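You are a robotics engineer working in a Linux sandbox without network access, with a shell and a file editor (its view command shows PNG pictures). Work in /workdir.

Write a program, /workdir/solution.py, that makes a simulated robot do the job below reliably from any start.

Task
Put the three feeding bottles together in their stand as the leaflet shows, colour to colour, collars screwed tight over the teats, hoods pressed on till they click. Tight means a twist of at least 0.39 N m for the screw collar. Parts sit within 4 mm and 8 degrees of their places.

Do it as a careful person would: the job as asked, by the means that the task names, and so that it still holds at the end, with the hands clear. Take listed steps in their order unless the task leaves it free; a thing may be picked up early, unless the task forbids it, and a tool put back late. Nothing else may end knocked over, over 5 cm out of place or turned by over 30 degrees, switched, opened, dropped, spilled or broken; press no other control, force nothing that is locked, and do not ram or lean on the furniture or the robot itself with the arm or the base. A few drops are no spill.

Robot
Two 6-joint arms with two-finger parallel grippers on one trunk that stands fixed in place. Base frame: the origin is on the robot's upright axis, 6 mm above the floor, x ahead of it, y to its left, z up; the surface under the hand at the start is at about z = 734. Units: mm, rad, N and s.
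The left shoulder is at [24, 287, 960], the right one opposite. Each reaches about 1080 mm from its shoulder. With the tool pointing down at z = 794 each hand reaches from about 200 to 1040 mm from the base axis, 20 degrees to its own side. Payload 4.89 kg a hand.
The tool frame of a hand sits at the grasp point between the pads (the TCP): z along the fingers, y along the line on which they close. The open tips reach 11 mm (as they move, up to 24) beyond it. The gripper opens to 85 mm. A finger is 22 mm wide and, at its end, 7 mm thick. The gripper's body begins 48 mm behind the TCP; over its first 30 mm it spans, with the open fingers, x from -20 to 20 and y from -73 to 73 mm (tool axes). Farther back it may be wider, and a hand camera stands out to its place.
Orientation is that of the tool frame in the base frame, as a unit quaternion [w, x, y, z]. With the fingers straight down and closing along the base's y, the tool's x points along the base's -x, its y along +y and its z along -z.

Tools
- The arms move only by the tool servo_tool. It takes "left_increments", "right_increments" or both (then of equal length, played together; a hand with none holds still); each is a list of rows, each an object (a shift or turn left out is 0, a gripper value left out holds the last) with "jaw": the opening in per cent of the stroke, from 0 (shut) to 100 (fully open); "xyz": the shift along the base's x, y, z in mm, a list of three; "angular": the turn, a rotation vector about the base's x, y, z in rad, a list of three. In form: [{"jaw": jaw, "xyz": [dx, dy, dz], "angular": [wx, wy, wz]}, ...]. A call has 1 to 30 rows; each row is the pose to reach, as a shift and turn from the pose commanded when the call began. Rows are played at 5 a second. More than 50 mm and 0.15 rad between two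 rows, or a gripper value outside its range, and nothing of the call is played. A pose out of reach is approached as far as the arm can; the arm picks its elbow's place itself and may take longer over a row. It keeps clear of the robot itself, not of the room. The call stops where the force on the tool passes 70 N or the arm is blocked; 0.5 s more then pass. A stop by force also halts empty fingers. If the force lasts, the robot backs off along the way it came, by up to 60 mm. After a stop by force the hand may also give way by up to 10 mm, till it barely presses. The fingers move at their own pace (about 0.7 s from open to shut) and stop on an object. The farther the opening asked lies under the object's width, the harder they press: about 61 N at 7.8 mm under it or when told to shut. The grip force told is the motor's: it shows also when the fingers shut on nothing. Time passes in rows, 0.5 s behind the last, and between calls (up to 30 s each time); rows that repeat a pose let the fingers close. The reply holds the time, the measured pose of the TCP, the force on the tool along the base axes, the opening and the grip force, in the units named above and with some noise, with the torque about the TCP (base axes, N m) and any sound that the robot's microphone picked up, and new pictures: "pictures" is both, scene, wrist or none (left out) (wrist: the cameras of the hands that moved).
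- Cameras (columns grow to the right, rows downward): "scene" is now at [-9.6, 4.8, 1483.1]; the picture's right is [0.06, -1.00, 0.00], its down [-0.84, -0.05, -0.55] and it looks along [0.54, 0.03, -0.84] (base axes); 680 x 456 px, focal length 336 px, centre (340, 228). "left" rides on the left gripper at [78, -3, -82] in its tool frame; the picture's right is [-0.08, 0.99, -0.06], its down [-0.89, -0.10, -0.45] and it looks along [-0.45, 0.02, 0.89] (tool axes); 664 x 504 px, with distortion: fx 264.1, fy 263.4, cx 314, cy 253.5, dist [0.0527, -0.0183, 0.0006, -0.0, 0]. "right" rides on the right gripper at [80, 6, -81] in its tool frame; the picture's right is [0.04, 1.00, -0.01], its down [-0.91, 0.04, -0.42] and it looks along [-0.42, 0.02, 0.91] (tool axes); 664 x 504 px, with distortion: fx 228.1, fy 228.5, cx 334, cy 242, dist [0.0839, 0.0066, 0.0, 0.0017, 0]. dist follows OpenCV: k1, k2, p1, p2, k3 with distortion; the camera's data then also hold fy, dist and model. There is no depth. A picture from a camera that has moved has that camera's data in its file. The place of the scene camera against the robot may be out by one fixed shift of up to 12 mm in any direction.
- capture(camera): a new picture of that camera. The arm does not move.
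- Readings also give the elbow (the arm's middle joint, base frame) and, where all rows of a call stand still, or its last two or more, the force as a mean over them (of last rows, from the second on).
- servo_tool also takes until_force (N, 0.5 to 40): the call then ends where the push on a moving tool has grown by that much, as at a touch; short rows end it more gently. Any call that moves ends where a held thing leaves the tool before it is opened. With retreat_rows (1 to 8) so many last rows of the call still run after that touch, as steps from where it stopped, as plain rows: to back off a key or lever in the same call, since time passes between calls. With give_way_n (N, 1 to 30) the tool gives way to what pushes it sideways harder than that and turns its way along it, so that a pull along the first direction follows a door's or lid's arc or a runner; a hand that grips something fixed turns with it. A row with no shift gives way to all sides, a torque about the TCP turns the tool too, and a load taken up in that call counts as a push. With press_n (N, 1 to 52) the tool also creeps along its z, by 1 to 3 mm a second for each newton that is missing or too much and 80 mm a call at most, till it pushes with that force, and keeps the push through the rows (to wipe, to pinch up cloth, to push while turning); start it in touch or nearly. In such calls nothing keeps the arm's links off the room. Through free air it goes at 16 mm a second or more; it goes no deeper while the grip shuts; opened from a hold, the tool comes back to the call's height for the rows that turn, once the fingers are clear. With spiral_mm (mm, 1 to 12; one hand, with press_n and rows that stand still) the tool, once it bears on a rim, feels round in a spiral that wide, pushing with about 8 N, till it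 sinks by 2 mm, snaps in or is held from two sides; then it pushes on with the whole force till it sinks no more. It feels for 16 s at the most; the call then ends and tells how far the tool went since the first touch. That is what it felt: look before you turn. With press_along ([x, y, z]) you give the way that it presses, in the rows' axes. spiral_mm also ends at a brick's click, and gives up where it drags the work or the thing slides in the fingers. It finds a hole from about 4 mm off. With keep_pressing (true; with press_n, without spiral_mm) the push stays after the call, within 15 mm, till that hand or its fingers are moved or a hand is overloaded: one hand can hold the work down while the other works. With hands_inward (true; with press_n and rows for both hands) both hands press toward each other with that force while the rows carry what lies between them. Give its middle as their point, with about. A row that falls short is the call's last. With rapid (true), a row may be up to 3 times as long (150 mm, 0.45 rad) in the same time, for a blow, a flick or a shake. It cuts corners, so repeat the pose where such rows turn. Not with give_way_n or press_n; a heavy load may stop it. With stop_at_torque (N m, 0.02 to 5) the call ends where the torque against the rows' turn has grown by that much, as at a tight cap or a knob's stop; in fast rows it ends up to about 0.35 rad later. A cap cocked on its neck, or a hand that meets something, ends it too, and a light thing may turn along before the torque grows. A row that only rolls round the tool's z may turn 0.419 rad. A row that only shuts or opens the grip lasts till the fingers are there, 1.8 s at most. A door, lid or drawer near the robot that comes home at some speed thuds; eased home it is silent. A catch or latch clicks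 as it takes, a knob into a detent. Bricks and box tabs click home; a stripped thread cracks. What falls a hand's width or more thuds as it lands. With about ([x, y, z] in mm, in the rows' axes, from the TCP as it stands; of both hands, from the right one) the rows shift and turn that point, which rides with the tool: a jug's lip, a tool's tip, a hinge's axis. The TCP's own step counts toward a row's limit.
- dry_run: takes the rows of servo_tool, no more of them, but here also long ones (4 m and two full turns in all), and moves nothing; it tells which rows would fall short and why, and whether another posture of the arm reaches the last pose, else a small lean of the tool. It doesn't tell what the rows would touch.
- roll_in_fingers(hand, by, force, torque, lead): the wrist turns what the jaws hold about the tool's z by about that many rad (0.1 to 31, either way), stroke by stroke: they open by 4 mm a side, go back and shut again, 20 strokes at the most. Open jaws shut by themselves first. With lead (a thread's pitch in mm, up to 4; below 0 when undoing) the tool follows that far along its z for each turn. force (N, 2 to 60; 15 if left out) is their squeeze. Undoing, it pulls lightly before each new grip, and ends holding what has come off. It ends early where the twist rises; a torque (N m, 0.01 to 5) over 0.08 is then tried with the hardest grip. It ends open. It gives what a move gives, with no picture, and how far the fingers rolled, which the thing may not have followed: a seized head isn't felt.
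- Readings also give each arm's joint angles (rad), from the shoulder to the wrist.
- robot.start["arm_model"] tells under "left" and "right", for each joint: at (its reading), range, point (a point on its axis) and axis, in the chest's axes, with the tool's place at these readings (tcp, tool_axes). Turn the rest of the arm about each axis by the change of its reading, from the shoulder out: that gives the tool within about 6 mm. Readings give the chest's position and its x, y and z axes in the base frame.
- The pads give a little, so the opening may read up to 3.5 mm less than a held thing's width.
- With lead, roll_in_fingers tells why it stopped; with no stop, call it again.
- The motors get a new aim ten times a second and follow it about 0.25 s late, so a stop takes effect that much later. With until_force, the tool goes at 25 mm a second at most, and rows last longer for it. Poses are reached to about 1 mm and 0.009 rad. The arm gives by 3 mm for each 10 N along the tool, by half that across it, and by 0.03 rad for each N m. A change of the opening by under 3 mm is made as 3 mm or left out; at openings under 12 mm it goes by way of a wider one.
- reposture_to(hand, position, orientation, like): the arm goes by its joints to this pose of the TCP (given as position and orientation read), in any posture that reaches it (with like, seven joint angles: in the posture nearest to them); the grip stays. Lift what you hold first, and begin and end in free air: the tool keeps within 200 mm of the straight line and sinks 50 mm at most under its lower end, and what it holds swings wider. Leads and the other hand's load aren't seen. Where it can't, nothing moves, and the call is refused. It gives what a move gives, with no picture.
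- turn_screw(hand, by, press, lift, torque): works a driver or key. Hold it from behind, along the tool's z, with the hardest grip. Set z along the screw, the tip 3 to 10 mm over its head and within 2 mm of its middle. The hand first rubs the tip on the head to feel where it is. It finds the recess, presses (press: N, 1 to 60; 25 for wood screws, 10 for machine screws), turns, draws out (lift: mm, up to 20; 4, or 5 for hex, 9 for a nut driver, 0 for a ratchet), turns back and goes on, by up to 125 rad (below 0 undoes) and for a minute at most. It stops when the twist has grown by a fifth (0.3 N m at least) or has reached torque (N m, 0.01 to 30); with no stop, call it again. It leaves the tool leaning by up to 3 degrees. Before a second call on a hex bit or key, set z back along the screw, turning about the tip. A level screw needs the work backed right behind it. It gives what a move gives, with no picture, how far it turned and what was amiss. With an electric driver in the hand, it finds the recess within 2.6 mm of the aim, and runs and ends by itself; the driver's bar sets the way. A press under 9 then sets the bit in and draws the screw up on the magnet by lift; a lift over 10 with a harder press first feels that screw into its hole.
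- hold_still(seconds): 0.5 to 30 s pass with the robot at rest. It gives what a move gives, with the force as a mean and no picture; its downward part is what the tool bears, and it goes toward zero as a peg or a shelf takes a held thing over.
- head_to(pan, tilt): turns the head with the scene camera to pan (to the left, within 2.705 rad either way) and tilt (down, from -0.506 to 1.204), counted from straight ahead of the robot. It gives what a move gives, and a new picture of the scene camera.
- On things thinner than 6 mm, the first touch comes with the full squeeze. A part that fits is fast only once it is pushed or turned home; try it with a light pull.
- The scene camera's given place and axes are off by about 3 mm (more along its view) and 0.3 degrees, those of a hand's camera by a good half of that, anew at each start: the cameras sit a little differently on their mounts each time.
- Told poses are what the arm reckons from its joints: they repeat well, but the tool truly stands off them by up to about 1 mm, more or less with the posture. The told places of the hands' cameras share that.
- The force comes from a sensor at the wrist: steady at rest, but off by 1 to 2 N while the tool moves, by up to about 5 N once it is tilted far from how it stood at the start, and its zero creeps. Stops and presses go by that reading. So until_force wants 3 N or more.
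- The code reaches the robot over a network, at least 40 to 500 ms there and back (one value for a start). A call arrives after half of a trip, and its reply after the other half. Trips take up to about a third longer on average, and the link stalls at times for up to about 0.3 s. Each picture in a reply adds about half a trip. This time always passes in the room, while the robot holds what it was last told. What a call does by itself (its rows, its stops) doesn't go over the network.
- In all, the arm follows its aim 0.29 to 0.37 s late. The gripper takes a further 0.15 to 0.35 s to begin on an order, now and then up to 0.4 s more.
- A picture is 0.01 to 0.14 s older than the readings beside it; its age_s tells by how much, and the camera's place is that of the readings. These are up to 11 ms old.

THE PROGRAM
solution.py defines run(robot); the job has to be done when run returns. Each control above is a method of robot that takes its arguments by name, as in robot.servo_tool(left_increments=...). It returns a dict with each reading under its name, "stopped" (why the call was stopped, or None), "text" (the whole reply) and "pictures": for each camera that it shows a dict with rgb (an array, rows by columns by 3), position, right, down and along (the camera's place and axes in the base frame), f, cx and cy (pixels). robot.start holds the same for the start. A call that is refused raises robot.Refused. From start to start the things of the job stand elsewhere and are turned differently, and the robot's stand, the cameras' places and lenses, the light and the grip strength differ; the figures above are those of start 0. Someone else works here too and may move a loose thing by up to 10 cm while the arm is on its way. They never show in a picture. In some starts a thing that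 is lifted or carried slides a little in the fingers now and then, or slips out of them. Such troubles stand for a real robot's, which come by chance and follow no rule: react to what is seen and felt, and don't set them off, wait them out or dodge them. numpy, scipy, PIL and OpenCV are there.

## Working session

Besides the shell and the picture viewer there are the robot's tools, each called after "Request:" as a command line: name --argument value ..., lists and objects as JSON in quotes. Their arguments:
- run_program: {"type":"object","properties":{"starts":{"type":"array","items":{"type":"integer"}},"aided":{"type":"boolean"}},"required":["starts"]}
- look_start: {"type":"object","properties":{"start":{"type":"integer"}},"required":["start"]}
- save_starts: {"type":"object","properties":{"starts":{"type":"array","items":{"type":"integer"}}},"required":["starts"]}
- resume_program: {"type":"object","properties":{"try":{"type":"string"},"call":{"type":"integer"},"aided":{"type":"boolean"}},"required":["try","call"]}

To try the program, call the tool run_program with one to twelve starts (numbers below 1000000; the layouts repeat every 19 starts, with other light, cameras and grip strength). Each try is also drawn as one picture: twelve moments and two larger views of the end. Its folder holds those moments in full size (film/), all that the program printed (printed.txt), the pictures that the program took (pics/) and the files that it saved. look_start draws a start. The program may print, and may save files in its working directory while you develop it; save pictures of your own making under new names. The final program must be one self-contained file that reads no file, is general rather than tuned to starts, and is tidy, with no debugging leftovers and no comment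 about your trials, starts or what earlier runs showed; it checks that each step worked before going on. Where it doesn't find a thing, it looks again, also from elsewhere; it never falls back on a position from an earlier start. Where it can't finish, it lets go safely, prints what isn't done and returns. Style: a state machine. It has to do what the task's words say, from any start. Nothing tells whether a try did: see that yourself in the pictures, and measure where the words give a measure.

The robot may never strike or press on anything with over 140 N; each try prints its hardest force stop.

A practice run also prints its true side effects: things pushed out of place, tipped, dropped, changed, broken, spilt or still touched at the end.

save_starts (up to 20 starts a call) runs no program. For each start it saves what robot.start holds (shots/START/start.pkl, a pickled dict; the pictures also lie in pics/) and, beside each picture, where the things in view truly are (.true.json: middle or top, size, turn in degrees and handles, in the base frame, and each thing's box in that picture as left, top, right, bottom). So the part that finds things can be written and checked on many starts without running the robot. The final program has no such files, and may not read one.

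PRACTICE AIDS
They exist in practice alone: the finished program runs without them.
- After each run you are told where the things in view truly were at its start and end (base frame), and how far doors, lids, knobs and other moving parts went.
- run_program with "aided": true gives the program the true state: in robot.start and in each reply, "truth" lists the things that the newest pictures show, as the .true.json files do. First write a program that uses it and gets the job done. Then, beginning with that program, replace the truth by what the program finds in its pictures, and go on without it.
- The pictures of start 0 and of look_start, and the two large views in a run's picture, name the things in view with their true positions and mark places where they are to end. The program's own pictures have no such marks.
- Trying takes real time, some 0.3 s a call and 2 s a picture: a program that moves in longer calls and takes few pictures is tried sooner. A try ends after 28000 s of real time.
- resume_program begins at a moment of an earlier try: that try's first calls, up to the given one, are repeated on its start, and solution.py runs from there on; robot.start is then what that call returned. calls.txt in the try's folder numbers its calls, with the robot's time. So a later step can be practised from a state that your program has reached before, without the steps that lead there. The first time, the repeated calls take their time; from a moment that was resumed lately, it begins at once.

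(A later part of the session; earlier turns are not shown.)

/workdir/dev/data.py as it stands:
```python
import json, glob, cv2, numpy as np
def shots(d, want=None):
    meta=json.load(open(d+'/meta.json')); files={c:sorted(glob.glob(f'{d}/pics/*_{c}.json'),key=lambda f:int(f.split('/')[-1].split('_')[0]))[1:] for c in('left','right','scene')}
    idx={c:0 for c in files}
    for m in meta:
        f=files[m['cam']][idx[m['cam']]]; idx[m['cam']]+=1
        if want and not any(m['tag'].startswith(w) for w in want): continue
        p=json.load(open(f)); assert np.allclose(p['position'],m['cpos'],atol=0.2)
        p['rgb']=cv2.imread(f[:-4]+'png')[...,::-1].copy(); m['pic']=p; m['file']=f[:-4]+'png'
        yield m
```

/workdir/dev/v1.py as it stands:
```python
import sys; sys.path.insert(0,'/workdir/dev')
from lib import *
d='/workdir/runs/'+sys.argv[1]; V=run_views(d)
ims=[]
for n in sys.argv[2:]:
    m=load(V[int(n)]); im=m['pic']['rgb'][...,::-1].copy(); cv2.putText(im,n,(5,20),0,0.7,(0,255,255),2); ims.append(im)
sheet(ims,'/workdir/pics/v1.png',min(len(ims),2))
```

View /workdir/pics/v1.png

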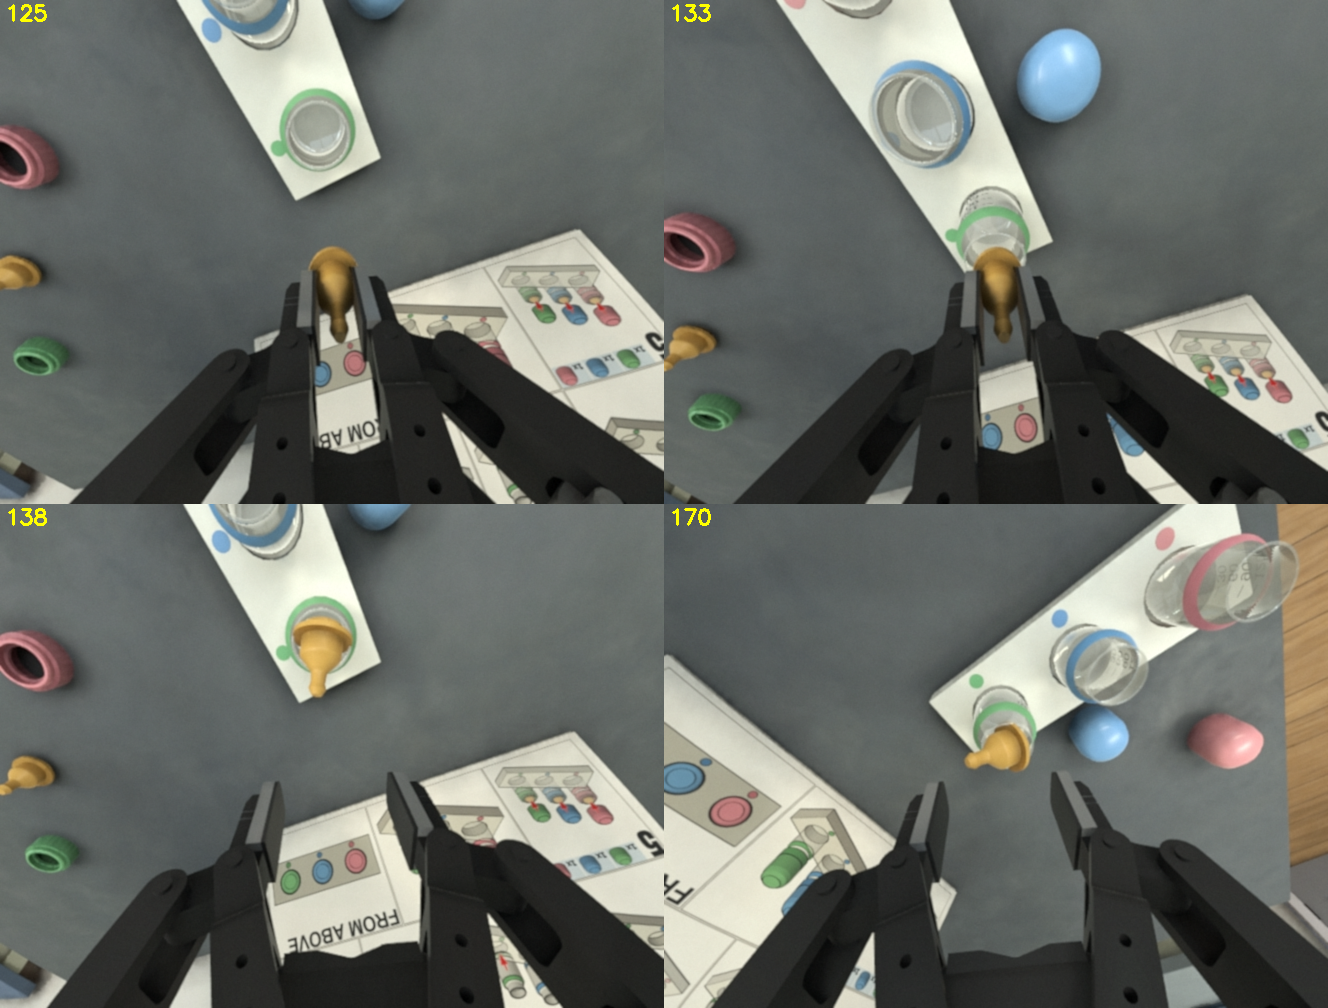

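```bash
cd /workdir && for s in 205 292 348; do echo "=== $s"; grep -v '    \. ' runs/021_start$s/log.txt | grep -B7 -A0 SETBACK | cut -c1-150; done; echo; grep -c . runs/021*/log.txt; grep "leant\|out of reach\|blocked" runs/01[5-9]*/log.txt runs/02*/log.txt | grep -v dry_run | sed 's/ F \[.*j7//' | cut -c1-220
```

```text
=== 205
68 t192 inhand (array([-0.5,  0.1,  0. ]), 'pitch -0.3', '', '0.96')
71 t198 slid False 0.96 
72 t203 lowered True [-0.8  1.   0.2] 
76 t208 stand [384.8   0.9 734.4] 0.84
76 t208 locate pink bottle [373.4 -80.3 784. ] tilt 0.0  shift [-1.3  1.8  0. ] 0.97
76 t208 == PICK bottle green left
80 t215 pose green bottle [438.6 407.1 778.4] tilt 0.0  1.00
83 t220 !! SETBACK the fingers missed the bottle
--
265 t584 == SEAT collar pink right
267 t588 stand [383.6   0.8 734.4] 0.94
267 t588 locate amber teat [373.6 -79.3 844.1] tilt 0.0  shift [-0.3  2.8  0. ] 1.0
267 t588 inhand (array([-0.1,  0. , -0.4]), 'pitch -0.3', '', '0.98')
270 t593 slid False 0.84 
271 t595 lowered True [0.2 0.6 4.2] 
275 t600 stand [383.6   0.9 734.4] 0.84
275 t600 !! SETBACK the pink collar is not where it should be
=== 292
126 t268 inhand (array([ 0.7, -0.2,  0.5]), 'pitch 0.1', '', '0.77')
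129 t272 slid False 0.89 
130 t275 lowered True [-0.3  0.4 -0.4] 
134 t280 stand [446.5  81.3 743.5] 0.9
134 t280 locate amber teat [451.3  83.9 868.5] tilt 0.0  shift [-0.2  0.9  0. ] 1.0
134 t280 == PICK teat pink left
138 t286 pose amber teat [287.9 160.9 767.9] tilt 0.0  1.00
143 t297 !! SETBACK the fingers missed the teat
=== 348
248 t430 gripped pitch -0 51.2 [ 0.1  0.  28.4] [ 0. -0. -1.]
249 t431 == SET_DOWN tighten pink right
254 t443 == HOLD tighten pink right
284 t443 plan None
284 t443 == MAKE_ROOM tighten pink right
284 t443 == PICK tighten pink right
288 t468 pose None None
288 t468 !! SETBACK the pink hood is not where it was

runs/021_start205/log.txt:889
runs/021_start232/log.txt:756
runs/021_start249/log.txt:757
runs/021_start271/log.txt:1357
runs/021_start292/log.txt:723
runs/021_start304/log.txt:728
runs/021_start326/log.txt:714
runs/021_start348/log.txt:803
runs/021_start369/log.txt:701
runs/021_start391/log.txt:438
runs/016_start4/log.txt:590 t1560    . r 1 jaw  [688.4 -57.6 852.3] -1.189 right hand out of reach, approached as far as the arm can: row 1 (row 1: the arm can't take that pose from thi
runs/016_start4/log.txt:604 t1593    . r 21  {'until_force': 6.0} [ 656.4 -136.4  809.5] 0.443 the right forearm leant on something, up to 44 N hardest press of base, trunk or arm so far: 44 N
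runs/016_start4/log.txt:605 t1594    . r 1  {'until_force': 6.0} [ 656.3 -136.7  806.6] 0.456 the right forearm leant on something, up to 52 N hardest press of base, trunk or arm so far: 52 N
runs/016_start4/log.txt:606 t1596    . r 1 jaw  [ 656.1 -137.5  807. ] 0.454 the right forearm leant on something, up to 58 N hardest press of base, trunk or arm so far: 58 N
runs/016_start4/log.txt:607 t1597    . r 1   [ 656.  -137.4  807. ] 0.456 the right forearm leant on something, up to 44 N hardest press of base, trunk or arm so far: 58 N
runs/016_start4/log.txt:608 t1602    . l 20   [ 723.4 -164.3  933. ] 0.183 the right forearm leant on something, up to 46 N hardest press of base, trunk or arm so far: 58 N
runs/016_start4/log.txt:609 t1604    . l 1  {'pictures': 'wrist'} [ 723.7 -164.   932.9] 0.183 the right forearm leant on something, up to 41 N hardest press of base, trunk or arm so far: 58 N
runs/016_start4/log.txt:610 t1606    . l 3   [ 664.1 -140.6  932.1] 0.197 the right forearm leant on something, up to 41 N hardest press of base, trunk or arm so far: 58 N
runs/016_start4/log.txt:611 t1607    . l 1  {'pictures': 'wrist'} [ 664.1 -140.7  932.3] 0.197 the right forearm leant on something, up to 38 N hardest press of base, trunk or arm so far: 58 N
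runs/016_start4/log.txt:612 t1609    . l 3   [ 663.3 -139.7  916.1] 0.197 the right forearm leant on something, up to 39 N hardest press of base, trunk or arm so far: 58 N
runs/016_start4/log.txt:613 t1613    . l 13  {'until_force': 6.0} [ 663.7 -138.8  851.8] 0.199 the right forearm leant on something, up to 38 N hardest press of base, trunk or arm so far: 58 N
runs/016_start4/log.txt:614 t1615    . l 6  {'stop_at_torque': 0.2} [ 663.7 -139.7  852. ] 0.99 the right forearm leant on something, up to 58 N hardest press of base, trunk or arm so far: 58 N
runs/016_start4/log.txt:615 t1618    . l 1 jaw  [ 662.9 -139.6  851.4] 0.99 the right forearm leant on something, up to 53 N hardest press of base, trunk or arm so far: 58 N
runs/016_start4/log.txt:616 t1624    . l 27  {'stop_at_torque': 0.3} [ 663.2 -139.4  850.6] -0.602 the right forearm leant on something, up to 56 N hardest press of base, trunk or arm so far: 58 N
runs/016_start4/log.txt:617 t1625    . l 1 jaw  [ 664.  -139.5  850.7] -0.604 the right forearm leant on something, up to 79 N hardest press of base, trunk or arm so far: 65 N stops so far: 1 stopped in row 1 (right hand
runs/016_start4/log.txt:618 t1626    . l 1 jaw  [ 663.9 -139.6  852. ] -0.604 the right forearm leant on something, up to 24 N hardest press of base, trunk or arm so far: 65 N stops so far: 1
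runs/016_start4/log.txt:619 t1629    . l 12  {'stop_at_torque': 0.2} [ 664.1 -139.7  850.8] 0.998 the right forearm leant on something, up to 25 N hardest press of base, trunk or arm so far: 65 N stops so far: 1
runs/016_start4/log.txt:626 t1653    . l 1 jaw  [ 663.4 -139.2  851.6] -0.6 the right forearm leant on something, up to 16 N hardest press of base, trunk or arm so far: 65 N stops so far: 1
runs/016_start5/log.txt:594 t1402    . r 20   [623.2 141.5 924.2] -1.784 right hand out of reach, approached as far as the arm can: row 19 (row 19: the arm would meet the robot's body
runs/016_start5/log.txt:595 t1403    . r 26  {'until_force': 6.0} [623.3 141.4 923.9] -1.784 right hand out of reach, approached as far as the arm can: row 1 (row 1: the arm would meet the robot's body; 
runs/016_start5/log.txt:596 t1404    . r 26  {'until_force': 6.0} [623.3 141.4 924. ] -1.784 right hand out of reach, approached as far as the arm can: row 1 (row 1: the arm would meet the robot's body; 
runs/017_start10/log.txt:95 t253    . r 3   [297.2 319.4 887.6] 0.04 right hand out of reach, approached as far as the arm can: row 3 (row 3: the arm would meet the other arm; sho
runs/017_start10/log.txt:97 t256    . r 3   [296.6 318.4 887.7] 0.04 right hand out of reach, approached as far as the arm can: row 2 (row 2: the arm would meet the other arm; sho
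runs/017_start10/log.txt:98 t257    . r 12  {'until_force': 6.0} [296.7 318.4 887.5] 0.04 right hand out of reach, approached as far as the arm can: row 1 (row 1: the arm would meet the other arm; sho
runs/017_start10/log.txt:99 t259    . r 12  {'until_force': 6.0} [296.8 318.4 887.6] 0.04 right hand out of reach, approached as far as the arm can: row 1 (row 1: the arm would meet the other arm; sho
runs/017_start10/log.txt:123 t334    . r 24   [295.8 277.8 909.5] -0.374 right hand out of reach, approached as far as the arm can: row 23 (row 23: the arm would meet the other arm; s
runs/017_start10/log.txt:125 t337    . r 3   [296.2 277.6 909.6] -0.38 right hand out of reach, approached as far as the arm can: row 2 (row 2: the arm would meet the other arm; sho
runs/017_start10/log.txt:127 t340    . r 3   [296.3 277.6 909.6] -0.382 right hand out of reach, approached as far as the arm can: row 2 (row 2: the arm would meet the other arm; sho
runs/017_start10/log.txt:128 t342    . r 16  {'until_force': 6.0} [296.3 277.6 909.6] -0.382 right hand out of reach, approached as far as the arm can: row 1 (row 1: the arm would meet the other arm; sho
runs/017_start10/log.txt:129 t343    . r 16  {'until_force': 6.0} [296.3 277.5 908.5] -0.382 right hand out of reach, approached as far as the arm can: row 1 (row 1: the arm would meet the other arm; sho
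runs/017_start10/log.txt:155 t425    . r 3   [309.7 314.1 888.9] 0.545 right hand out of reach, approached as far as the arm can: row 2 (row 2: the arm would meet the other arm; sho
runs/017_start10/log.txt:157 t428    . r 3   [309.9 314.  888.9] 0.545 right hand out of reach, approached as far as the arm can: row 2 (row 2: the arm would meet the other arm; sho
runs/017_start10/log.txt:158 t429    . r 13  {'until_force': 6.0} [310.  314.4 887.9] 0.545 right hand out of reach, approached as far as the arm can: row 1 (row 1: the arm would meet the other arm; sho
runs/017_start10/log.txt:159 t430    . r 13  {'until_force': 6.0} [309.9 314.3 887.9] 0.545 right hand out of reach, approached as far as the arm can: row 1 (row 1: the arm would meet the other arm; sho
runs/017_start10/log.txt:183 t507    . r 24   [271.6 258.9 911.2] -0.812 right hand out of reach, approached as far as the arm can: row 22 (row 22: the arm would meet the other arm; s
runs/017_start10/log.txt:187 t514    . r 3   [284.5 297.1 868.4] -1.005 right hand out of reach, approached as far as the arm can: row 3 (row 3: the arm would meet the other arm; sho
runs/017_start10/log.txt:191 t522    . r 17   [283.7 297.3 875.4] -1.004 right hand out of reach, approached as far as the arm can: row 1 (row 1: the arm would meet the other arm; sho
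runs/017_start10/log.txt:193 t524    . r 17   [283.7 297.3 875.4] -1.004 right hand out of reach, approached as far as the arm can: row 1 (row 1: the arm would meet the other arm; sho
runs/017_start10/log.txt:195 t527    . r 17   [283.7 297.3 875.4] -1.004 right hand out of reach, approached as far as the arm can: row 1 (row 1: the arm would meet the other arm; sho
runs/017_start10/log.txt:197 t530    . r 17   [283.7 297.2 875.3] -1.004 right hand out of reach, approached as far as the arm can: row 1 (row 1: the arm would meet the other arm; sho
runs/017_start10/log.txt:199 t533    . r 17   [283.7 297.2 875.3] -1.004 right hand out of reach, approached as far as the arm can: row 1 (row 1: the arm would meet the other arm; sho
runs/017_start10/log.txt:201 t536    . r 17   [283.7 297.2 875.4] -1.004 right hand out of reach, approached as far as the arm can: row 1 (row 1: the arm would meet the other arm; sho
runs/017_start10/log.txt:203 t539    . r 17   [283.7 297.3 875.4] -1.004 right hand out of reach, approached as far as the arm can: row 1 (row 1: the arm would meet the other arm; sho
runs/017_start10/log.txt:205 t542    . r 17   [283.7 297.3 875.4] -1.004 right hand out of reach, approached as far as the arm can: row 1 (row 1: the arm would meet the other arm; sho
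runs/017_start10/log.txt:207 t545    . r 17   [283.7 297.2 875.3] -1.004 right hand out of reach, approached as far as the arm can: row 1 (row 1: the arm would meet the other arm; sho
runs/017_start10/log.txt:209 t548    . r 17   [283.7 297.2 875.3] -1.004 right hand out of reach, approached as far as the arm can: row 1 (row 1: the arm would meet the other arm; sho
runs/017_start10/log.txt:211 t550    . r 17   [283.7 297.2 875.3] -1.004 right hand out of reach, approached as far as the arm can: row 1 (row 1: the arm would meet the other arm; sho
runs/017_start10/log.txt:213 t553    . r 17   [283.7 297.3 875.4] -1.004 right hand out of reach, approached as far as the arm can: row 1 (row 1: the arm would meet the other arm; sho
runs/017_start10/log.txt:215 t556    . r 17   [283.7 297.2 875.4] -1.004 right hand out of reach, approached as far as the arm can: row 1 (row 1: the arm would meet the other arm; sho
runs/017_start10/log.txt:217 t559    . r 17   [283.7 297.2 875.3] -1.004 right hand out of reach, approached as far as the arm can: row 1 (row 1: the arm would meet the other arm; sho
runs/017_start10/log.txt:219 t562    . r 17   [283.7 297.2 875.3] -1.004 right hand out of reach, approached as far as the arm can: row 1 (row 1: the arm would meet the other arm; sho
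runs/017_start10/log.txt:221 t565    . r 17   [283.7 297.2 875.3] -1.004 right hand out of reach, approached as far as the arm can: row 1 (row 1: the arm would meet the other arm; sho
runs/017_start10/log.txt:223 t568    . r 17   [283.7 297.3 875.3] -1.004 right hand out of reach, approached as far as the arm can: row 1 (row 1: the arm would meet the other arm; sho
runs/017_start10/log.txt:225 t571    . r 17   [283.7 297.3 875.4] -1.004 right hand out of reach, approached as far as the arm can: row 1 (row 1: the arm would meet the other arm; sho
runs/017_start10/log.txt:227 t574    . r 17   [283.7 297.3 875.4] -1.004 right hand out of reach, approached as far as the arm can: row 1 (row 1: the arm would meet the other arm; sho
runs/017_start10/log.txt:229 t577    . r 9   [283.7 297.3 875.4] -1.004 right hand out of reach, approached as far as the arm can: row 1 (row 1: the arm would meet the other arm; sho
runs/018_start18/log.txt:214 t479    . r 3   [ 309.6 -374.1  815.8] -0.374 right hand out of reach, approached as far as the arm can: row 3 (row 3: the arm would meet the robot's body; 
runs/018_start57/log.txt:213 t472    . r 3   [ 296.3 -326.9  817.5] -0.183 right hand out of reach, approached as far as the arm can: row 3 (row 3: the arm would meet the robot's body; 
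runs/021_start271/log.txt:283 t622    . r 23  {'until_force': 6.0} [613.  134.6 917.5] 0.808 right hand out of reach, approached as far as the arm can: row 2 (row 2: the arm would meet the robot's body; 
runs/021_start271/log.txt:345 t788    . r 8   [614.6 134.4 816.2] 0.831 right hand out of reach, approached as far as the arm can: row 1 (row 1: the arm would meet the robot's body; 
runs/021_start271/log.txt:347 t790    . r 30   [614.7 134.3 819.5] 0.831 right hand out of reach, approached as far as the arm can: row 1 (row 1: the arm would meet the robot's body; 
```

```bash
cd /workdir && cat dev/lib.py; grep -h "inhand" -B3 runs/021*/log.txt | grep -c inhand; for f in runs/021*/log.txt; do echo $f; grep -v '    \. ' $f | awk '/== SEAT/{k=$5} /inhand/{sub(/.*array\(\[/,""); gsub(/[\]\),'"'"']|pitch/,""); printf "%s:%s |", substr(k,1,1), $0} END{print ""}' | tr -s ' ' | cut -c1-420; done
```

```text
import sys,pickle,json,time; sys.path.insert(0,'/workdir/dev')
from sol import *
import sol
from data import shots
np.set_printoptions(precision=2,suppress=True,linewidth=200)
KIND={'feeding bottle':'bottle','latex teat':'teat','screw collar':'collar','teat hood':'hood'}
def qaxes(q): return Rotation.from_quat([*q[1:],q[0]]).as_matrix().T
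def views(starts,tags):
    cal=pickle.load(open('/workdir/keep/cal.pkl','rb'))
    for s in starts:
        for m in shots(f'/workdir/keep/c{s}',tags):
            if m['cam']=='scene': continue
            c=cal[s,m['cam']]
            m['view']=View(m['pic'],Hand(np.array(m['p']),qaxes(m['q']),m['gap']),c[5:]); m['cal']=c; m['start']=s
            yield m
def colour_of(part,view):
    if part.kind=='teat': return 'amber'
    l=PartModel(part).outlines(np.zeros(6),view)[0]
    if len(l.points)==0: return 'pink'
    px=view.project(l.points-2*l.outwards)
    return max(COLOURS,key=lambda c:view.sample(view.tint(c),px).mean())
def true_part(t,m):
    k=KIND[t['name']]; s=m['cal'][4]; z=t['centre'][2]-SHAPES[k].height*s/2
    if abs(z-m['cal'][2])<2.5: z=m['cal'][2]
    p=Part(k,'amber',s,np.array([*t['centre'][:2],z])); p.colour=colour_of(p,m['view']); return p
def crop(m,part,extra=(),size=280):
    v=m['view']; c=v.project(part.middle); r=v.pixels_per_mm(part.middle)*np.hypot(part.radius,part.height/2)*1.35; k=size/2/r
    im=cv2.warpAffine(m['pic']['rgb'],np.array([[k,0,size/2-k*c[0]],[0,k,size/2-k*c[1]]]),(size,size),flags=cv2.INTER_CUBIC)[...,::-1].copy()
    for p,col in ((part,(0,255,255)),*[(e,(255,255,255)) for e in extra]):
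        for q in v.project(PartModel(p).outlines(np.zeros(6),v)[0].points): cv2.circle(im,tuple(np.int32(16*((q-c)*k+size/2))),14,col,-1,cv2.LINE_AA,4)
    return im
def sheet(ims,path,cols=6):
    ims=list(ims)
    while len(ims)%cols: ims.append(ims[0]*0)
    cv2.imwrite(path,np.vstack([np.hstack(ims[i:i+cols]) for i in range(0,len(ims),cols)]))
import glob,os
def run_views(d, mount=None):
    """yield (call number, meta dict with 'view', 'pic', 'truth') for a run folder"""
    st,rec=pickle.load(open(d+'/rec.pkl','rb'))
    files={c:sorted(glob.glob(f'{d}/pics/*_{c}.json'),key=lambda f:int(f.split('/')[-1].split('_')[0]))[1:] for c in('left','right','scene')}
    idx={c:0 for c in files}; out={}
    mounts={}
    if os.path.exists(d+'/job.pkl'): mounts=pickle.load(open(d+'/job.pkl','rb'))
    for n,(name,k,r) in enumerate(rec,1):
        for c,p in r['pictures'].items():
            f=files[c][idx[c]]; idx[c]+=1
            out[n]=dict(n=n,cam=c,file=f[:-4]+'png',pic=p,r=r,truth=r.get('truth'),mount=mounts.get(c,np.zeros(6)))
    return out
def load(m,mount=None):
    if 'view' not in m:
        assert np.allclose(json.load(open(m['file'][:-3]+'json'))['position'],m['pic']['position'],atol=.3)
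        m['pic']['rgb']=cv2.imread(m['file'])[...,::-1].copy(); c=m['cam']; r=m['r']
        hand=None if c=='scene' else Hand(np.array(r[c+'_position']),qaxes(r[c+'_orientation']),r[c+'_finger_gap'])
        m['view']=View(m['pic'],hand,m['mount'] if mount is None else mount)
    return m
110
runs/021_start205/log.txt
b:-0.5 0.1 0. -0.3 0.96 |b:-0.9 0.4 -0.5 -0.0 0.94 |b:-0.1 -0. -0.1 -0.1 0.98 |t: 0.6 -0. -0.6 0.1 0.89 |t: 1.1 -0.4 -0.9 -0.0 0.98 |t: 0.8 0.3 -0.7 -0.2 0.91 |c: 0.3 -0.2 0.1 0.1 0.89 |c:-0.2 0.1 -0. -0.2 0.84 |c:-0.1 0. -0.4 -0.3 0.98 |t: 0.8 -0.3 -0.8 0.0 0.91 |c:-0.6 -0.1 0.1 -0.3 0.98 |h: 0.2 -0.3 0.5 0.0 0.79 |h:-0.9 -0.3 1.6 0.3 0.68 |h:-0.1 0.1 -0.2 0.3 0.82 |
runs/021_start232/log.txt
b:-0.9 0.3 1.7 -0.1 1.00 |b:-0.5 0.3 0.8 0.0 1.00 |b:-0.5 0.2 -0.1 -0.3 0.90 |t: 0.5 0.4 -1. 0.0 0.84 |t: 0.3 0.4 -0.4 -0.2 0.84 |t: 0.6 0.3 -1. 0.1 0.86 |c: 0.3 0.2 -0.7 0.6 0.71 |c: 0.3 0.4 -0.4 0.5 0.79 |c:-0.3 0.2 -3.8 0.3 0.89 |h:-0.5 0.1 0.8 -0.0 0.58 |h: 0.5 0.2 -1.1 -0.1 0.66 |h:-0.7 0.2 0.9 0.1 0.64 |
runs/021_start249/log.txt
b:-0.1 0.5 -0.4 -0.3 0.97 |b:-0.7 0.2 0.3 -0.3 0.94 |b:-0.5 -0.1 0.6 12.0 0.98 |t: 0.3 0.2 -0.2 -0.0 0.91 |t: 0.3 -0.1 -0.1 0.0 0.95 |t: 0.7 0.3 -0.3 -0.1 0.98 |c:0.2 0.1 0.4 0.1 0.89 |c: 0.1 0.4 -0.1 -0.2 0.91 |c: 1.1 0.2 -0.1 -0.3 0.88 |
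runs/021_start271/log.txt
b:-0.4 0. -0.2 -0.1 0.99 |b:-0.3 -0.2 -0.4 -0.3 0.98 |b:-0.6 0.1 -0.5 -0.5 0.95 |t:-0.2 -0. -1.4 0.2 0.91 |t: 0.7 0.2 -0.8 0.2 0.89 |t: 0.3 -0.2 -0.7 -0.0 0.82 |c: 0.2 0.2 -0.6 -0.4 0.97 |c:-0.1 -0.1 -0.5 0.0 0.96 |c: 0.1 -0.2 -0.5 -0.1 0.94 |h: 0.2 -0.1 -0.9 -0.3 0.68 |
runs/021_start292/log.txt
b:-0.8 -0.4 0.8 -0.2 0.99 |b:-0.8 -0.3 -0.2 -0.4 0.94 |b:-0.3 -0.2 -0.4 -0.1 0.96 |t: 0.8 -0. -0.5 -0.1 0.74 |t: 0.7 -0.2 0.5 0.1 0.77 |t:-0.1 -0.4 0.5 -0.0 0.67 |c:-0.1 -0.2 0.4 -0.1 0.89 |c: 0.6 -0.2 -0. 0.0 0.87 |c: 0.4 -0.2 -0.1 0.0 0.92 |h: 0.5 -0.2 -0. -0.0 0.60 |h:-0. -0.3 0.2 -0.1 0.64 |h:-0.5 -0.8 3.5 0.2 0.53 |
runs/021_start304/log.txt
b:-0.5 0.1 0.8 -0.4 1.00 |b:-0.4 -0. 1. -0.1 0.99 |b:-0.7 -0.1 0.7 -0.0 0.94 |t: 0.3 -0.1 -1. -0.2 0.98 |t:-0.3 -0. -1.2 -0.2 0.90 |t: 0.7 0.4 -1.6 0.1 0.89 |c:-0.3 0.5 -0. 0.3 0.77 |c:-0.5 0.8 0.2 -0.2 0.84 |c:-0.1 0. -0.6 -12.3 0.86 |h: 0.1 0.3 -1. -0.0 0.63 |h:-0.3 0.4 -0.2 -0.0 0.78 |h: 0.1 0.2 -0.5 0.2 0.72 |
runs/021_start326/log.txt
b:-1.1 0. -0.2 -0.3 0.96 |b:-0.7 0.2 -0. -0.6 0.99 |b:-0.1 0.1 0.4 -0.2 0.98 |t:0. 0.2 0.1 0.1 0.83 |t: 0.7 0.4 -1.4 -0.1 0.71 |t:-0.7 0.4 0.6 -0.2 0.47 |c:-0.1 0.1 -0.2 -0.1 0.77 |c: 0.3 -0.1 -0.2 0.3 0.71 |c:-0.2 0.1 0.2 -2.6 0.83 |h:-0.8 0.4 2.1 -0.2 0.51 |h:-0. 0.2 0.3 -0.1 0.75 |h:-0.4 0.6 0.3 0.1 0.44 |
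runs/021_start348/log.txt
b: 0.2 0. -0.9 -0.2 0.99 |b: 0.2 -0. 0.1 -0.3 0.96 |b:-0.5 -0.2 0.2 0.0 1.00 |t: 0. -0.2 -0.2 -0.2 0.91 |t: 0.9 0.3 -0.5 -0.3 0.88 |t: 0.7 -0.1 -0.6 -0.1 0.88 |c: 0.7 -0.1 -0.7 0.4 0.88 |c: 0.8 -0.3 -0.6 0.3 0.87 |c: 0.7 -0. -0.1 0.3 0.98 |h:-0.2 -0.2 0.5 0.1 0.64 |h:-0.1 -0.2 0.4 -0.3 0.74 |h: 0.3 -0.1 -0.5 0.0 0.83 |
runs/021_start369/log.txt
b:-0.5 -0.1 0.7 -0.1 0.99 |b:-0.4 0.1 1.1 -0.2 0.98 |b:-0.2 -0.2 0.1 -0.3 0.96 |t: 0.5 0.2 -0.3 0.0 0.84 |t: 0.3 -0.2 -0. 0.1 0.79 |t: 0.6 0.2 -0.3 -0.1 0.85 |c: 0.9 0.2 -0.7 0.0 0.92 |c: 0.5 -0.2 -0.5 0.0 0.93 |c: 0.5 0.4 -0.3 -0.0 0.81 |h: 0.8 -0.4 -0.4 0.2 0.63 |h:-0.1 0.1 1.5 0.0 0.56 |h: 0.4 -0.2 -3.3 -0.3 0.71 |
runs/021_start391/log.txt
b: 0.1 0.3 -0.8 -0.0 0.97 |b:-0.4 0.4 -1.4 -0.5 0.93 |b:-0.4 0.4 -1. -0.4 0.95 |t:-4.3 0.5 7.8 -0.1 0.55 |t:-1.5 0. 2.4 -0.1 0.55 |
```

```bash
cd /workdir && awk '$1>=80 && $1<=112' runs/021_start205/log.txt | grep -v '    \. ' | grep "bottle" | cut -c1-150; awk '$1>=262 && $1<=345' runs/021_start205/log.txt | grep -v 'pictures' | awk '$1<=275 || $3!="."' | cut -c1-170; echo; awk '$1>=138 && $1<=175' runs/021_start292/log.txt | awk '$1<=143 || /teat/' | cut -c1-150; python3 dev/v1.py 021_start205 267 270 275 282
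```

```text
80 t215 pose green bottle [438.6 407.1 778.4] tilt 0.0  1.00
83 t220 !! SETBACK the fingers missed the bottle
83 t220 == RECOVER bottle green left
85 t224 == INSPECT bottle green left
93 t238 == SURVEY bottle green left
106 t261 found green bottle [433.5 329.3 778.4] tilt 0.0  0.90
106 t261 found blue bottle [449.5 244.1 778.4] tilt 0.0  0.79
262 t578    . r 3   [ 428.9 -312.1  813.4] F [-0.4 -1.1  1.2] Tz 0.05 g 63.2 0.0 j7 -0.073
263 t581    . r 12  {'until_force': 6.0} [ 429.3 -312.3  757.7] F [-0.3 -0.8  1.5] Tz 0.05 g 63.2 0.0 j7 -0.073
264 t583    . r 1 jaw  [ 429.3 -312.2  757.8] F [-0.3 -0.8  1.6] Tz 0.05 g 49.2 32.3 j7 -0.073
264 t583 gripped pitch -0 49.2 [ 0.3 -0.  23.4] [ 0. -0. -1.]
265 t584    . r 2   [ 429.1 -312.1  782.6] F [-0.2 -0.8  0.3] Tz 0.02 g 49.2 32.5 j7 -0.073
265 t584 == SEAT collar pink right
266 t587    . r 9   [416.9 -42.9 907.6] F [-0.2 -1.1  0.5] Tz 0.06 g 49.2 32.1 j7 -0.171
267 t588 stand [383.6   0.8 734.4] 0.94
267 t588 locate amber teat [373.6 -79.3 844.1] tilt 0.0  shift [-0.3  2.8  0. ] 1.0
267 t588 inhand (array([-0.1,  0. , -0.4]), 'pitch -0.3', '', '0.98')
268 t589    . r 3   [374.2 -78.8 911.2] F [ 0.2 -0.7  0.8] Tz 0.05 g 49.2 32.4 j7 -0.185
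269 t592    . r 10  {'until_force': 6.0} [374.2 -78.7 861.6] F [ 0.  -1.   1.2] Tz 0.04 g 49.2 32.4 j7 -0.183
270 t593 slid False 0.84 
271 t595    . r 13  {'until_force': 4.0} [374.1 -78.5 851. ] F [-0.4 -1.4  1.2] Tz 0.06 g 49.2 32.5 j7 -0.183 TOUCH
271 t595 lowered True [0.2 0.6 4.2] 
272 t596    . r 1 jaw  [374.1 -78.5 851. ] F [-0.6 -1.2  1.4] Tz 0.06 g 63.2 0.1 j7 -0.183 heard: thud
273 t598    . r 3   [374.1 -78.6 890.7] F [-0.3 -1.   0.5] Tz 0.0 g 63.2 0.1 j7 -0.183
274 t599    . r 3   [416.7 -41.1 905.8] F [-0.3 -0.7  0.7] Tz 0.03 g 63.2 0.1 j7 -0.175
275 t600 stand [383.6   0.9 734.4] 0.84
275 t600 !! SETBACK the pink collar is not where it should be
275 t600 == RECOVER collar pink right
276 t604 == INSPECT collar pink right
280 t612 stand [383.7   0.8 734.4] 0.91
280 t612 progress pink 2 -> 1 [1.  2.2]
282 t615 stand [383.5   1.1 734.4] 0.87
282 t615 progress blue 3 -> 3 [ 0.5 -0.5]
284 t617 stand [383.5   0.7 734.4] 0.92
284 t617 progress green 3 -> 3 [-0.6  0.2]
284 t617 == SURVEY collar pink right
297 t640 found green hood [532.2 -38.5 755.9] tilt 0.0  0.96
297 t640 found amber teat [ 373.4 -282.4  746.5] tilt 113.0  0.95
297 t640 found blue hood [521.9 285.6 755.9] tilt 0.0  0.94
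297 t640 found pink hood [367.4 304.5 755.9] tilt 0.0  0.93
297 t640 found pink collar [471.9 -13.  745.2] tilt 0.0  0.89
297 t640 found 5 of 5 True
297 t640 == PICK teat pink right
303 t662 pose amber teat [ 373.5 -282.4  746.5] tilt 113.0  0.86
308 t672 pose amber teat [ 373.4 -282.4  746.5] tilt 113.0  0.86
313 t687 gripped pitch 33 29.7 [-11.3  -0.   18.3] [ 1.   0.  -0.2]
314 t688 == SET_DOWN teat pink right
319 t702 == PICK teat pink right
323 t708 pose amber teat [ 491.9 -274.3  755.9] tilt 0.0  1.00
327 t717 gripped pitch 0 21.2 [ 0.1 -0.  32.8] [-0.  0. -1.]
328 t718 == SEAT teat pink right
330 t721 stand [383.6   0.5 734.4] 0.91
330 t721 locate pink bottle [374.9 -80.1 784. ] tilt 0.0  shift [1.  2.3 0. ] 0.94
330 t721 inhand (array([ 0.8, -0.3, -0.8]), 'pitch 0.0', '', '0.91')
333 t725 slid False 0.98 
334 t728 lowered True [0.6 0.8 0.7] 
338 t733 stand [383.5   0.6 734.4] 0.94
338 t733 locate amber teat [374.8 -79.  844.1] tilt 0.0  shift [-0.1  1.1  0. ] 1.0
338 t733 == PICK collar pink right
343 t742 pose pink collar [472.  -13.3 745.2] tilt 0.0  0.94

138 t286    . l 1  {'pictures': 'wrist'} [278.2 170.3 851.4] F [0.5 0.1 0.1] Tz 0.0 g 56.5 0.1 j7 -0.347
138 t286 pose amber teat [287.9 160.9 767.9] tilt 0.0  1.00
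139 t289    . l 3   [287.7 160.6 832.5] F [-0.4 -0.2  0.2] Tz 0.01 g 56.5 0.0 j7 -0.332
140 t292    . l 12  {'until_force': 6.0} [288.3 160.3 776.9] F [0. 0. 0.] Tz 0.01 g 56.5 0.1 j7 -0.332
141 t294    . l 1 jaw  [288.3 160.3 776.7] F [0.1 0.4 0.1] Tz 0.0 g 35.3 0.0 j7 -0.332
142 t295    . l 1 jaw  [288.3 160.3 776.7] F [0.2 0.3 0.2] Tz 0.01 g 16.6 0.2 j7 -0.332
143 t297    . l 1 jaw  [288.3 160.3 776.7] F [0.  0.2 0.1] Tz 0.01 g 8.6 0.0 j7 -0.332
143 t297 !! SETBACK the fingers missed the teat
143 t297 == RECOVER teat pink left
144 t300 == INSPECT teat pink left
152 t314 == SURVEY teat pink left
165 t338 found amber teat [316.2  95.7 767.9] tilt 0.0  0.96
165 t338 == PICK teat pink left
171 t360 pose amber teat [316.   96.1 767.9] tilt 0.0  1.00
```

View /workdir/pics/v1.png

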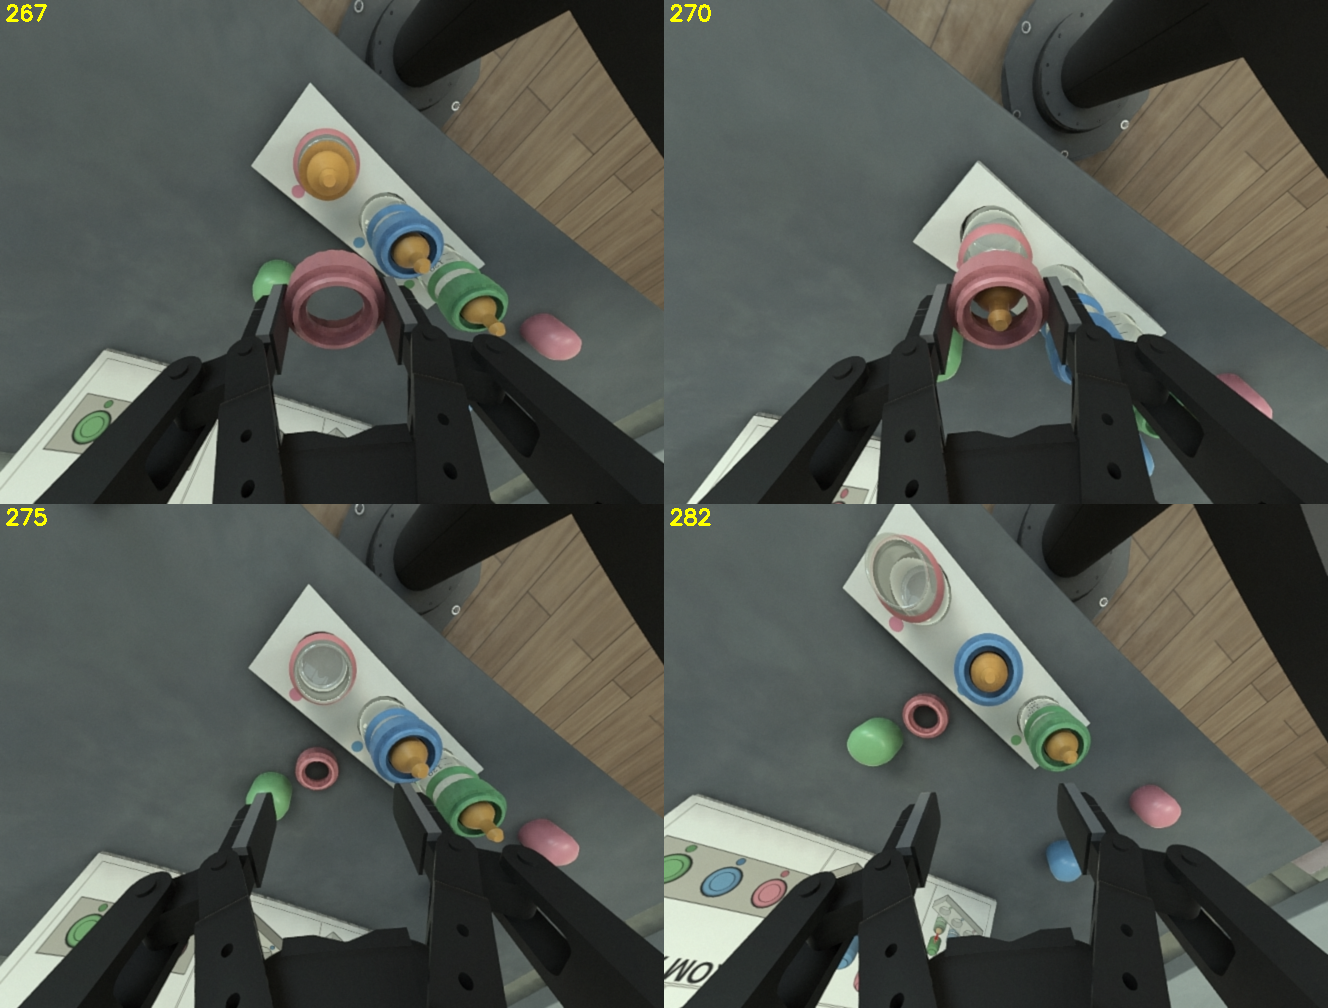

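```bash
cd /workdir && for k in bottle teat collar hood; do echo $k; cat runs/01[5-9]*/log.txt runs/02*/log.txt | grep -v '    \. ' | awk -v K=$k '/== SEAT/{k=$5} /lowered/&&k==K{gsub(/[\[\]]/,""); printf "%s\n", $7}' | sort -n | tr '\n' ' '; echo; done
```

```text
bottle
-1.6 -1.5 -1.5 -1.2 -1.2 -1.1 -1.1 -1. -1. -0.9 -0.9 -0.8 -0.8 -0.7 -0.7 -0.6 -0.6 -0.6 -0.6 -0.5 -0.5 -0.5 -0.5 -0.5 -0.4 -0.4 -0.4 -0.3 -0.3 -0.3 -0.3 -0.3 -0.3 -0.3 -0.3 -0.3 -0.2 -0.2 -0.2 -0.2 -0.1 -0.1 -0.1 -0.1 -0.1 -0.1 -0. -0. 0. 0.1 0.1 0.2 0.2 0.2 0.2 0.2 0.2 0.2 0.2 0.2 0.3 0.3 0.3 0.3 0.4 0.4 0.4 0.4 0.5 0.5 0.5 0.5 0.5 0.5 0.6 0.6 0.6 0.6 0.6 0.6 0.6 0.6 0.7 0.7 0.7 0.7 0.9 0.9 0.9 0.9 1.2 1.3 1.3 1.4 3.5 21.1 21.3 21.3 21.3 21.3 21.3 21.4 21.4 21.4 21.4 21.4 21.4 21.4 21.4 21.4 21.4 21.4 21.4 21.4 21.4 21.5 21.5 21.5 21.5 21.5 21.5 21.5 21.5 21.5 21.5 21.5 21.5 21.6 21.6 21.6 21.6 21.6 21.6 21.6 21.6 21.6 21.6 21.6 21.6 21.6 21.6 21.6 21.6 21.6 21.7 21.7 21.7 21.7 21.7 21.7 21.7 21.7 21.7 21.7 21.7 21.7 21.7 21.7 21.7 21.8 21.8 21.8 21.8 21.8 21.8 21.8 21.8 21.8 21.8 21.8 21.8 21.8 21.8 21.8 21.9 21.9 21.9 21.9 21.9 21.9 21.9 21.9 21.9 21.9 21.9 21.9 21.9 22. 22. 22. 22. 22. 22. 22. 22.1 22.1 22.1 22.1 22.4 22.4 22.6 22.7 22.8 23.4 
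teat
-5.2 -4.1 -1.5 -1.3 -1.2 -1.1 -1.1 -1. -1. -0.8 -0.7 -0.7 -0.7 -0.7 -0.7 -0.7 -0.7 -0.6 -0.6 -0.6 -0.5 -0.5 -0.5 -0.5 -0.5 -0.5 -0.4 -0.4 -0.4 -0.3 -0.3 -0.3 -0.3 -0.3 -0.3 -0.2 -0.2 -0.2 -0.2 -0.1 -0.1 -0.1 -0.1 -0. -0. 0. 0. 0. 0.1 0.1 0.1 0.1 0.1 0.1 0.1 0.1 0.1 0.1 0.2 0.2 0.2 0.2 0.2 0.3 0.3 0.3 0.3 0.3 0.3 0.3 0.4 0.4 0.4 0.4 0.4 0.4 0.5 0.5 0.5 0.5 0.5 0.5 0.6 0.6 0.6 0.7 0.7 0.8 0.8 1. 1. 1.1 
collar
-5.7 -1.7 -1.6 -1.6 -1.4 -1.3 -1.3 -1.2 -1.2 -1.1 -1.1 -1.1 -1. -1. -1. -1. -1. -0.9 -0.9 -0.9 -0.9 -0.8 -0.8 -0.8 -0.8 -0.7 -0.7 -0.7 -0.7 -0.7 -0.6 -0.6 -0.5 -0.5 -0.5 -0.5 -0.5 -0.4 -0.4 -0.4 -0.4 -0.4 -0.4 -0.3 -0.2 -0.2 -0.1 -0.1 -0.1 -0. -0. 0. 0.1 0.2 0.2 0.2 0.3 0.3 0.4 0.4 0.4 0.5 0.5 0.5 0.5 0.5 0.5 0.6 0.6 0.6 0.6 0.7 0.7 0.8 0.8 0.9 0.9 1. 1.1 1.2 1.4 1.4 2.7 3.3 3.8 3.9 4. 4.1 4.1 4.2 4.2 4.4 7.9 
hood
-5.7 -4.7 -3.1 -3.1 -3. -2.7 -2.6 -2.6 -2.6 -2.4 -2.4 -2.4 -2.3 -2.2 -2.2 -2.2 -2.2 -2.1 -2.1 -2. -2. -1.9 -1.9 -1.8 -1.8 -1.8 -1.7 -1.7 -1.6 -1.6 -1.6 -1.6 -1.5 -1.5 -1.5 -1.4 -1.4 -1.4 -1.4 -1.4 -1.4 -1.3 -1.3 -1.3 -1.3 -1.3 -1.2 -1.2 -1.1 -1.1 -1. -1. -0.9 -0.9 -0.9 -0.9 -0.9 -0.8 -0.8 -0.8 -0.7 -0.7 -0.7 -0.6 -0.6 -0.5 -0.5 -0.4 -0.4 -0.3 -0.2 -0.2 -0.1 -0. 0. 0.1 0.1 0.2 0.2 0.3 0.3 0.4 1. 
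```

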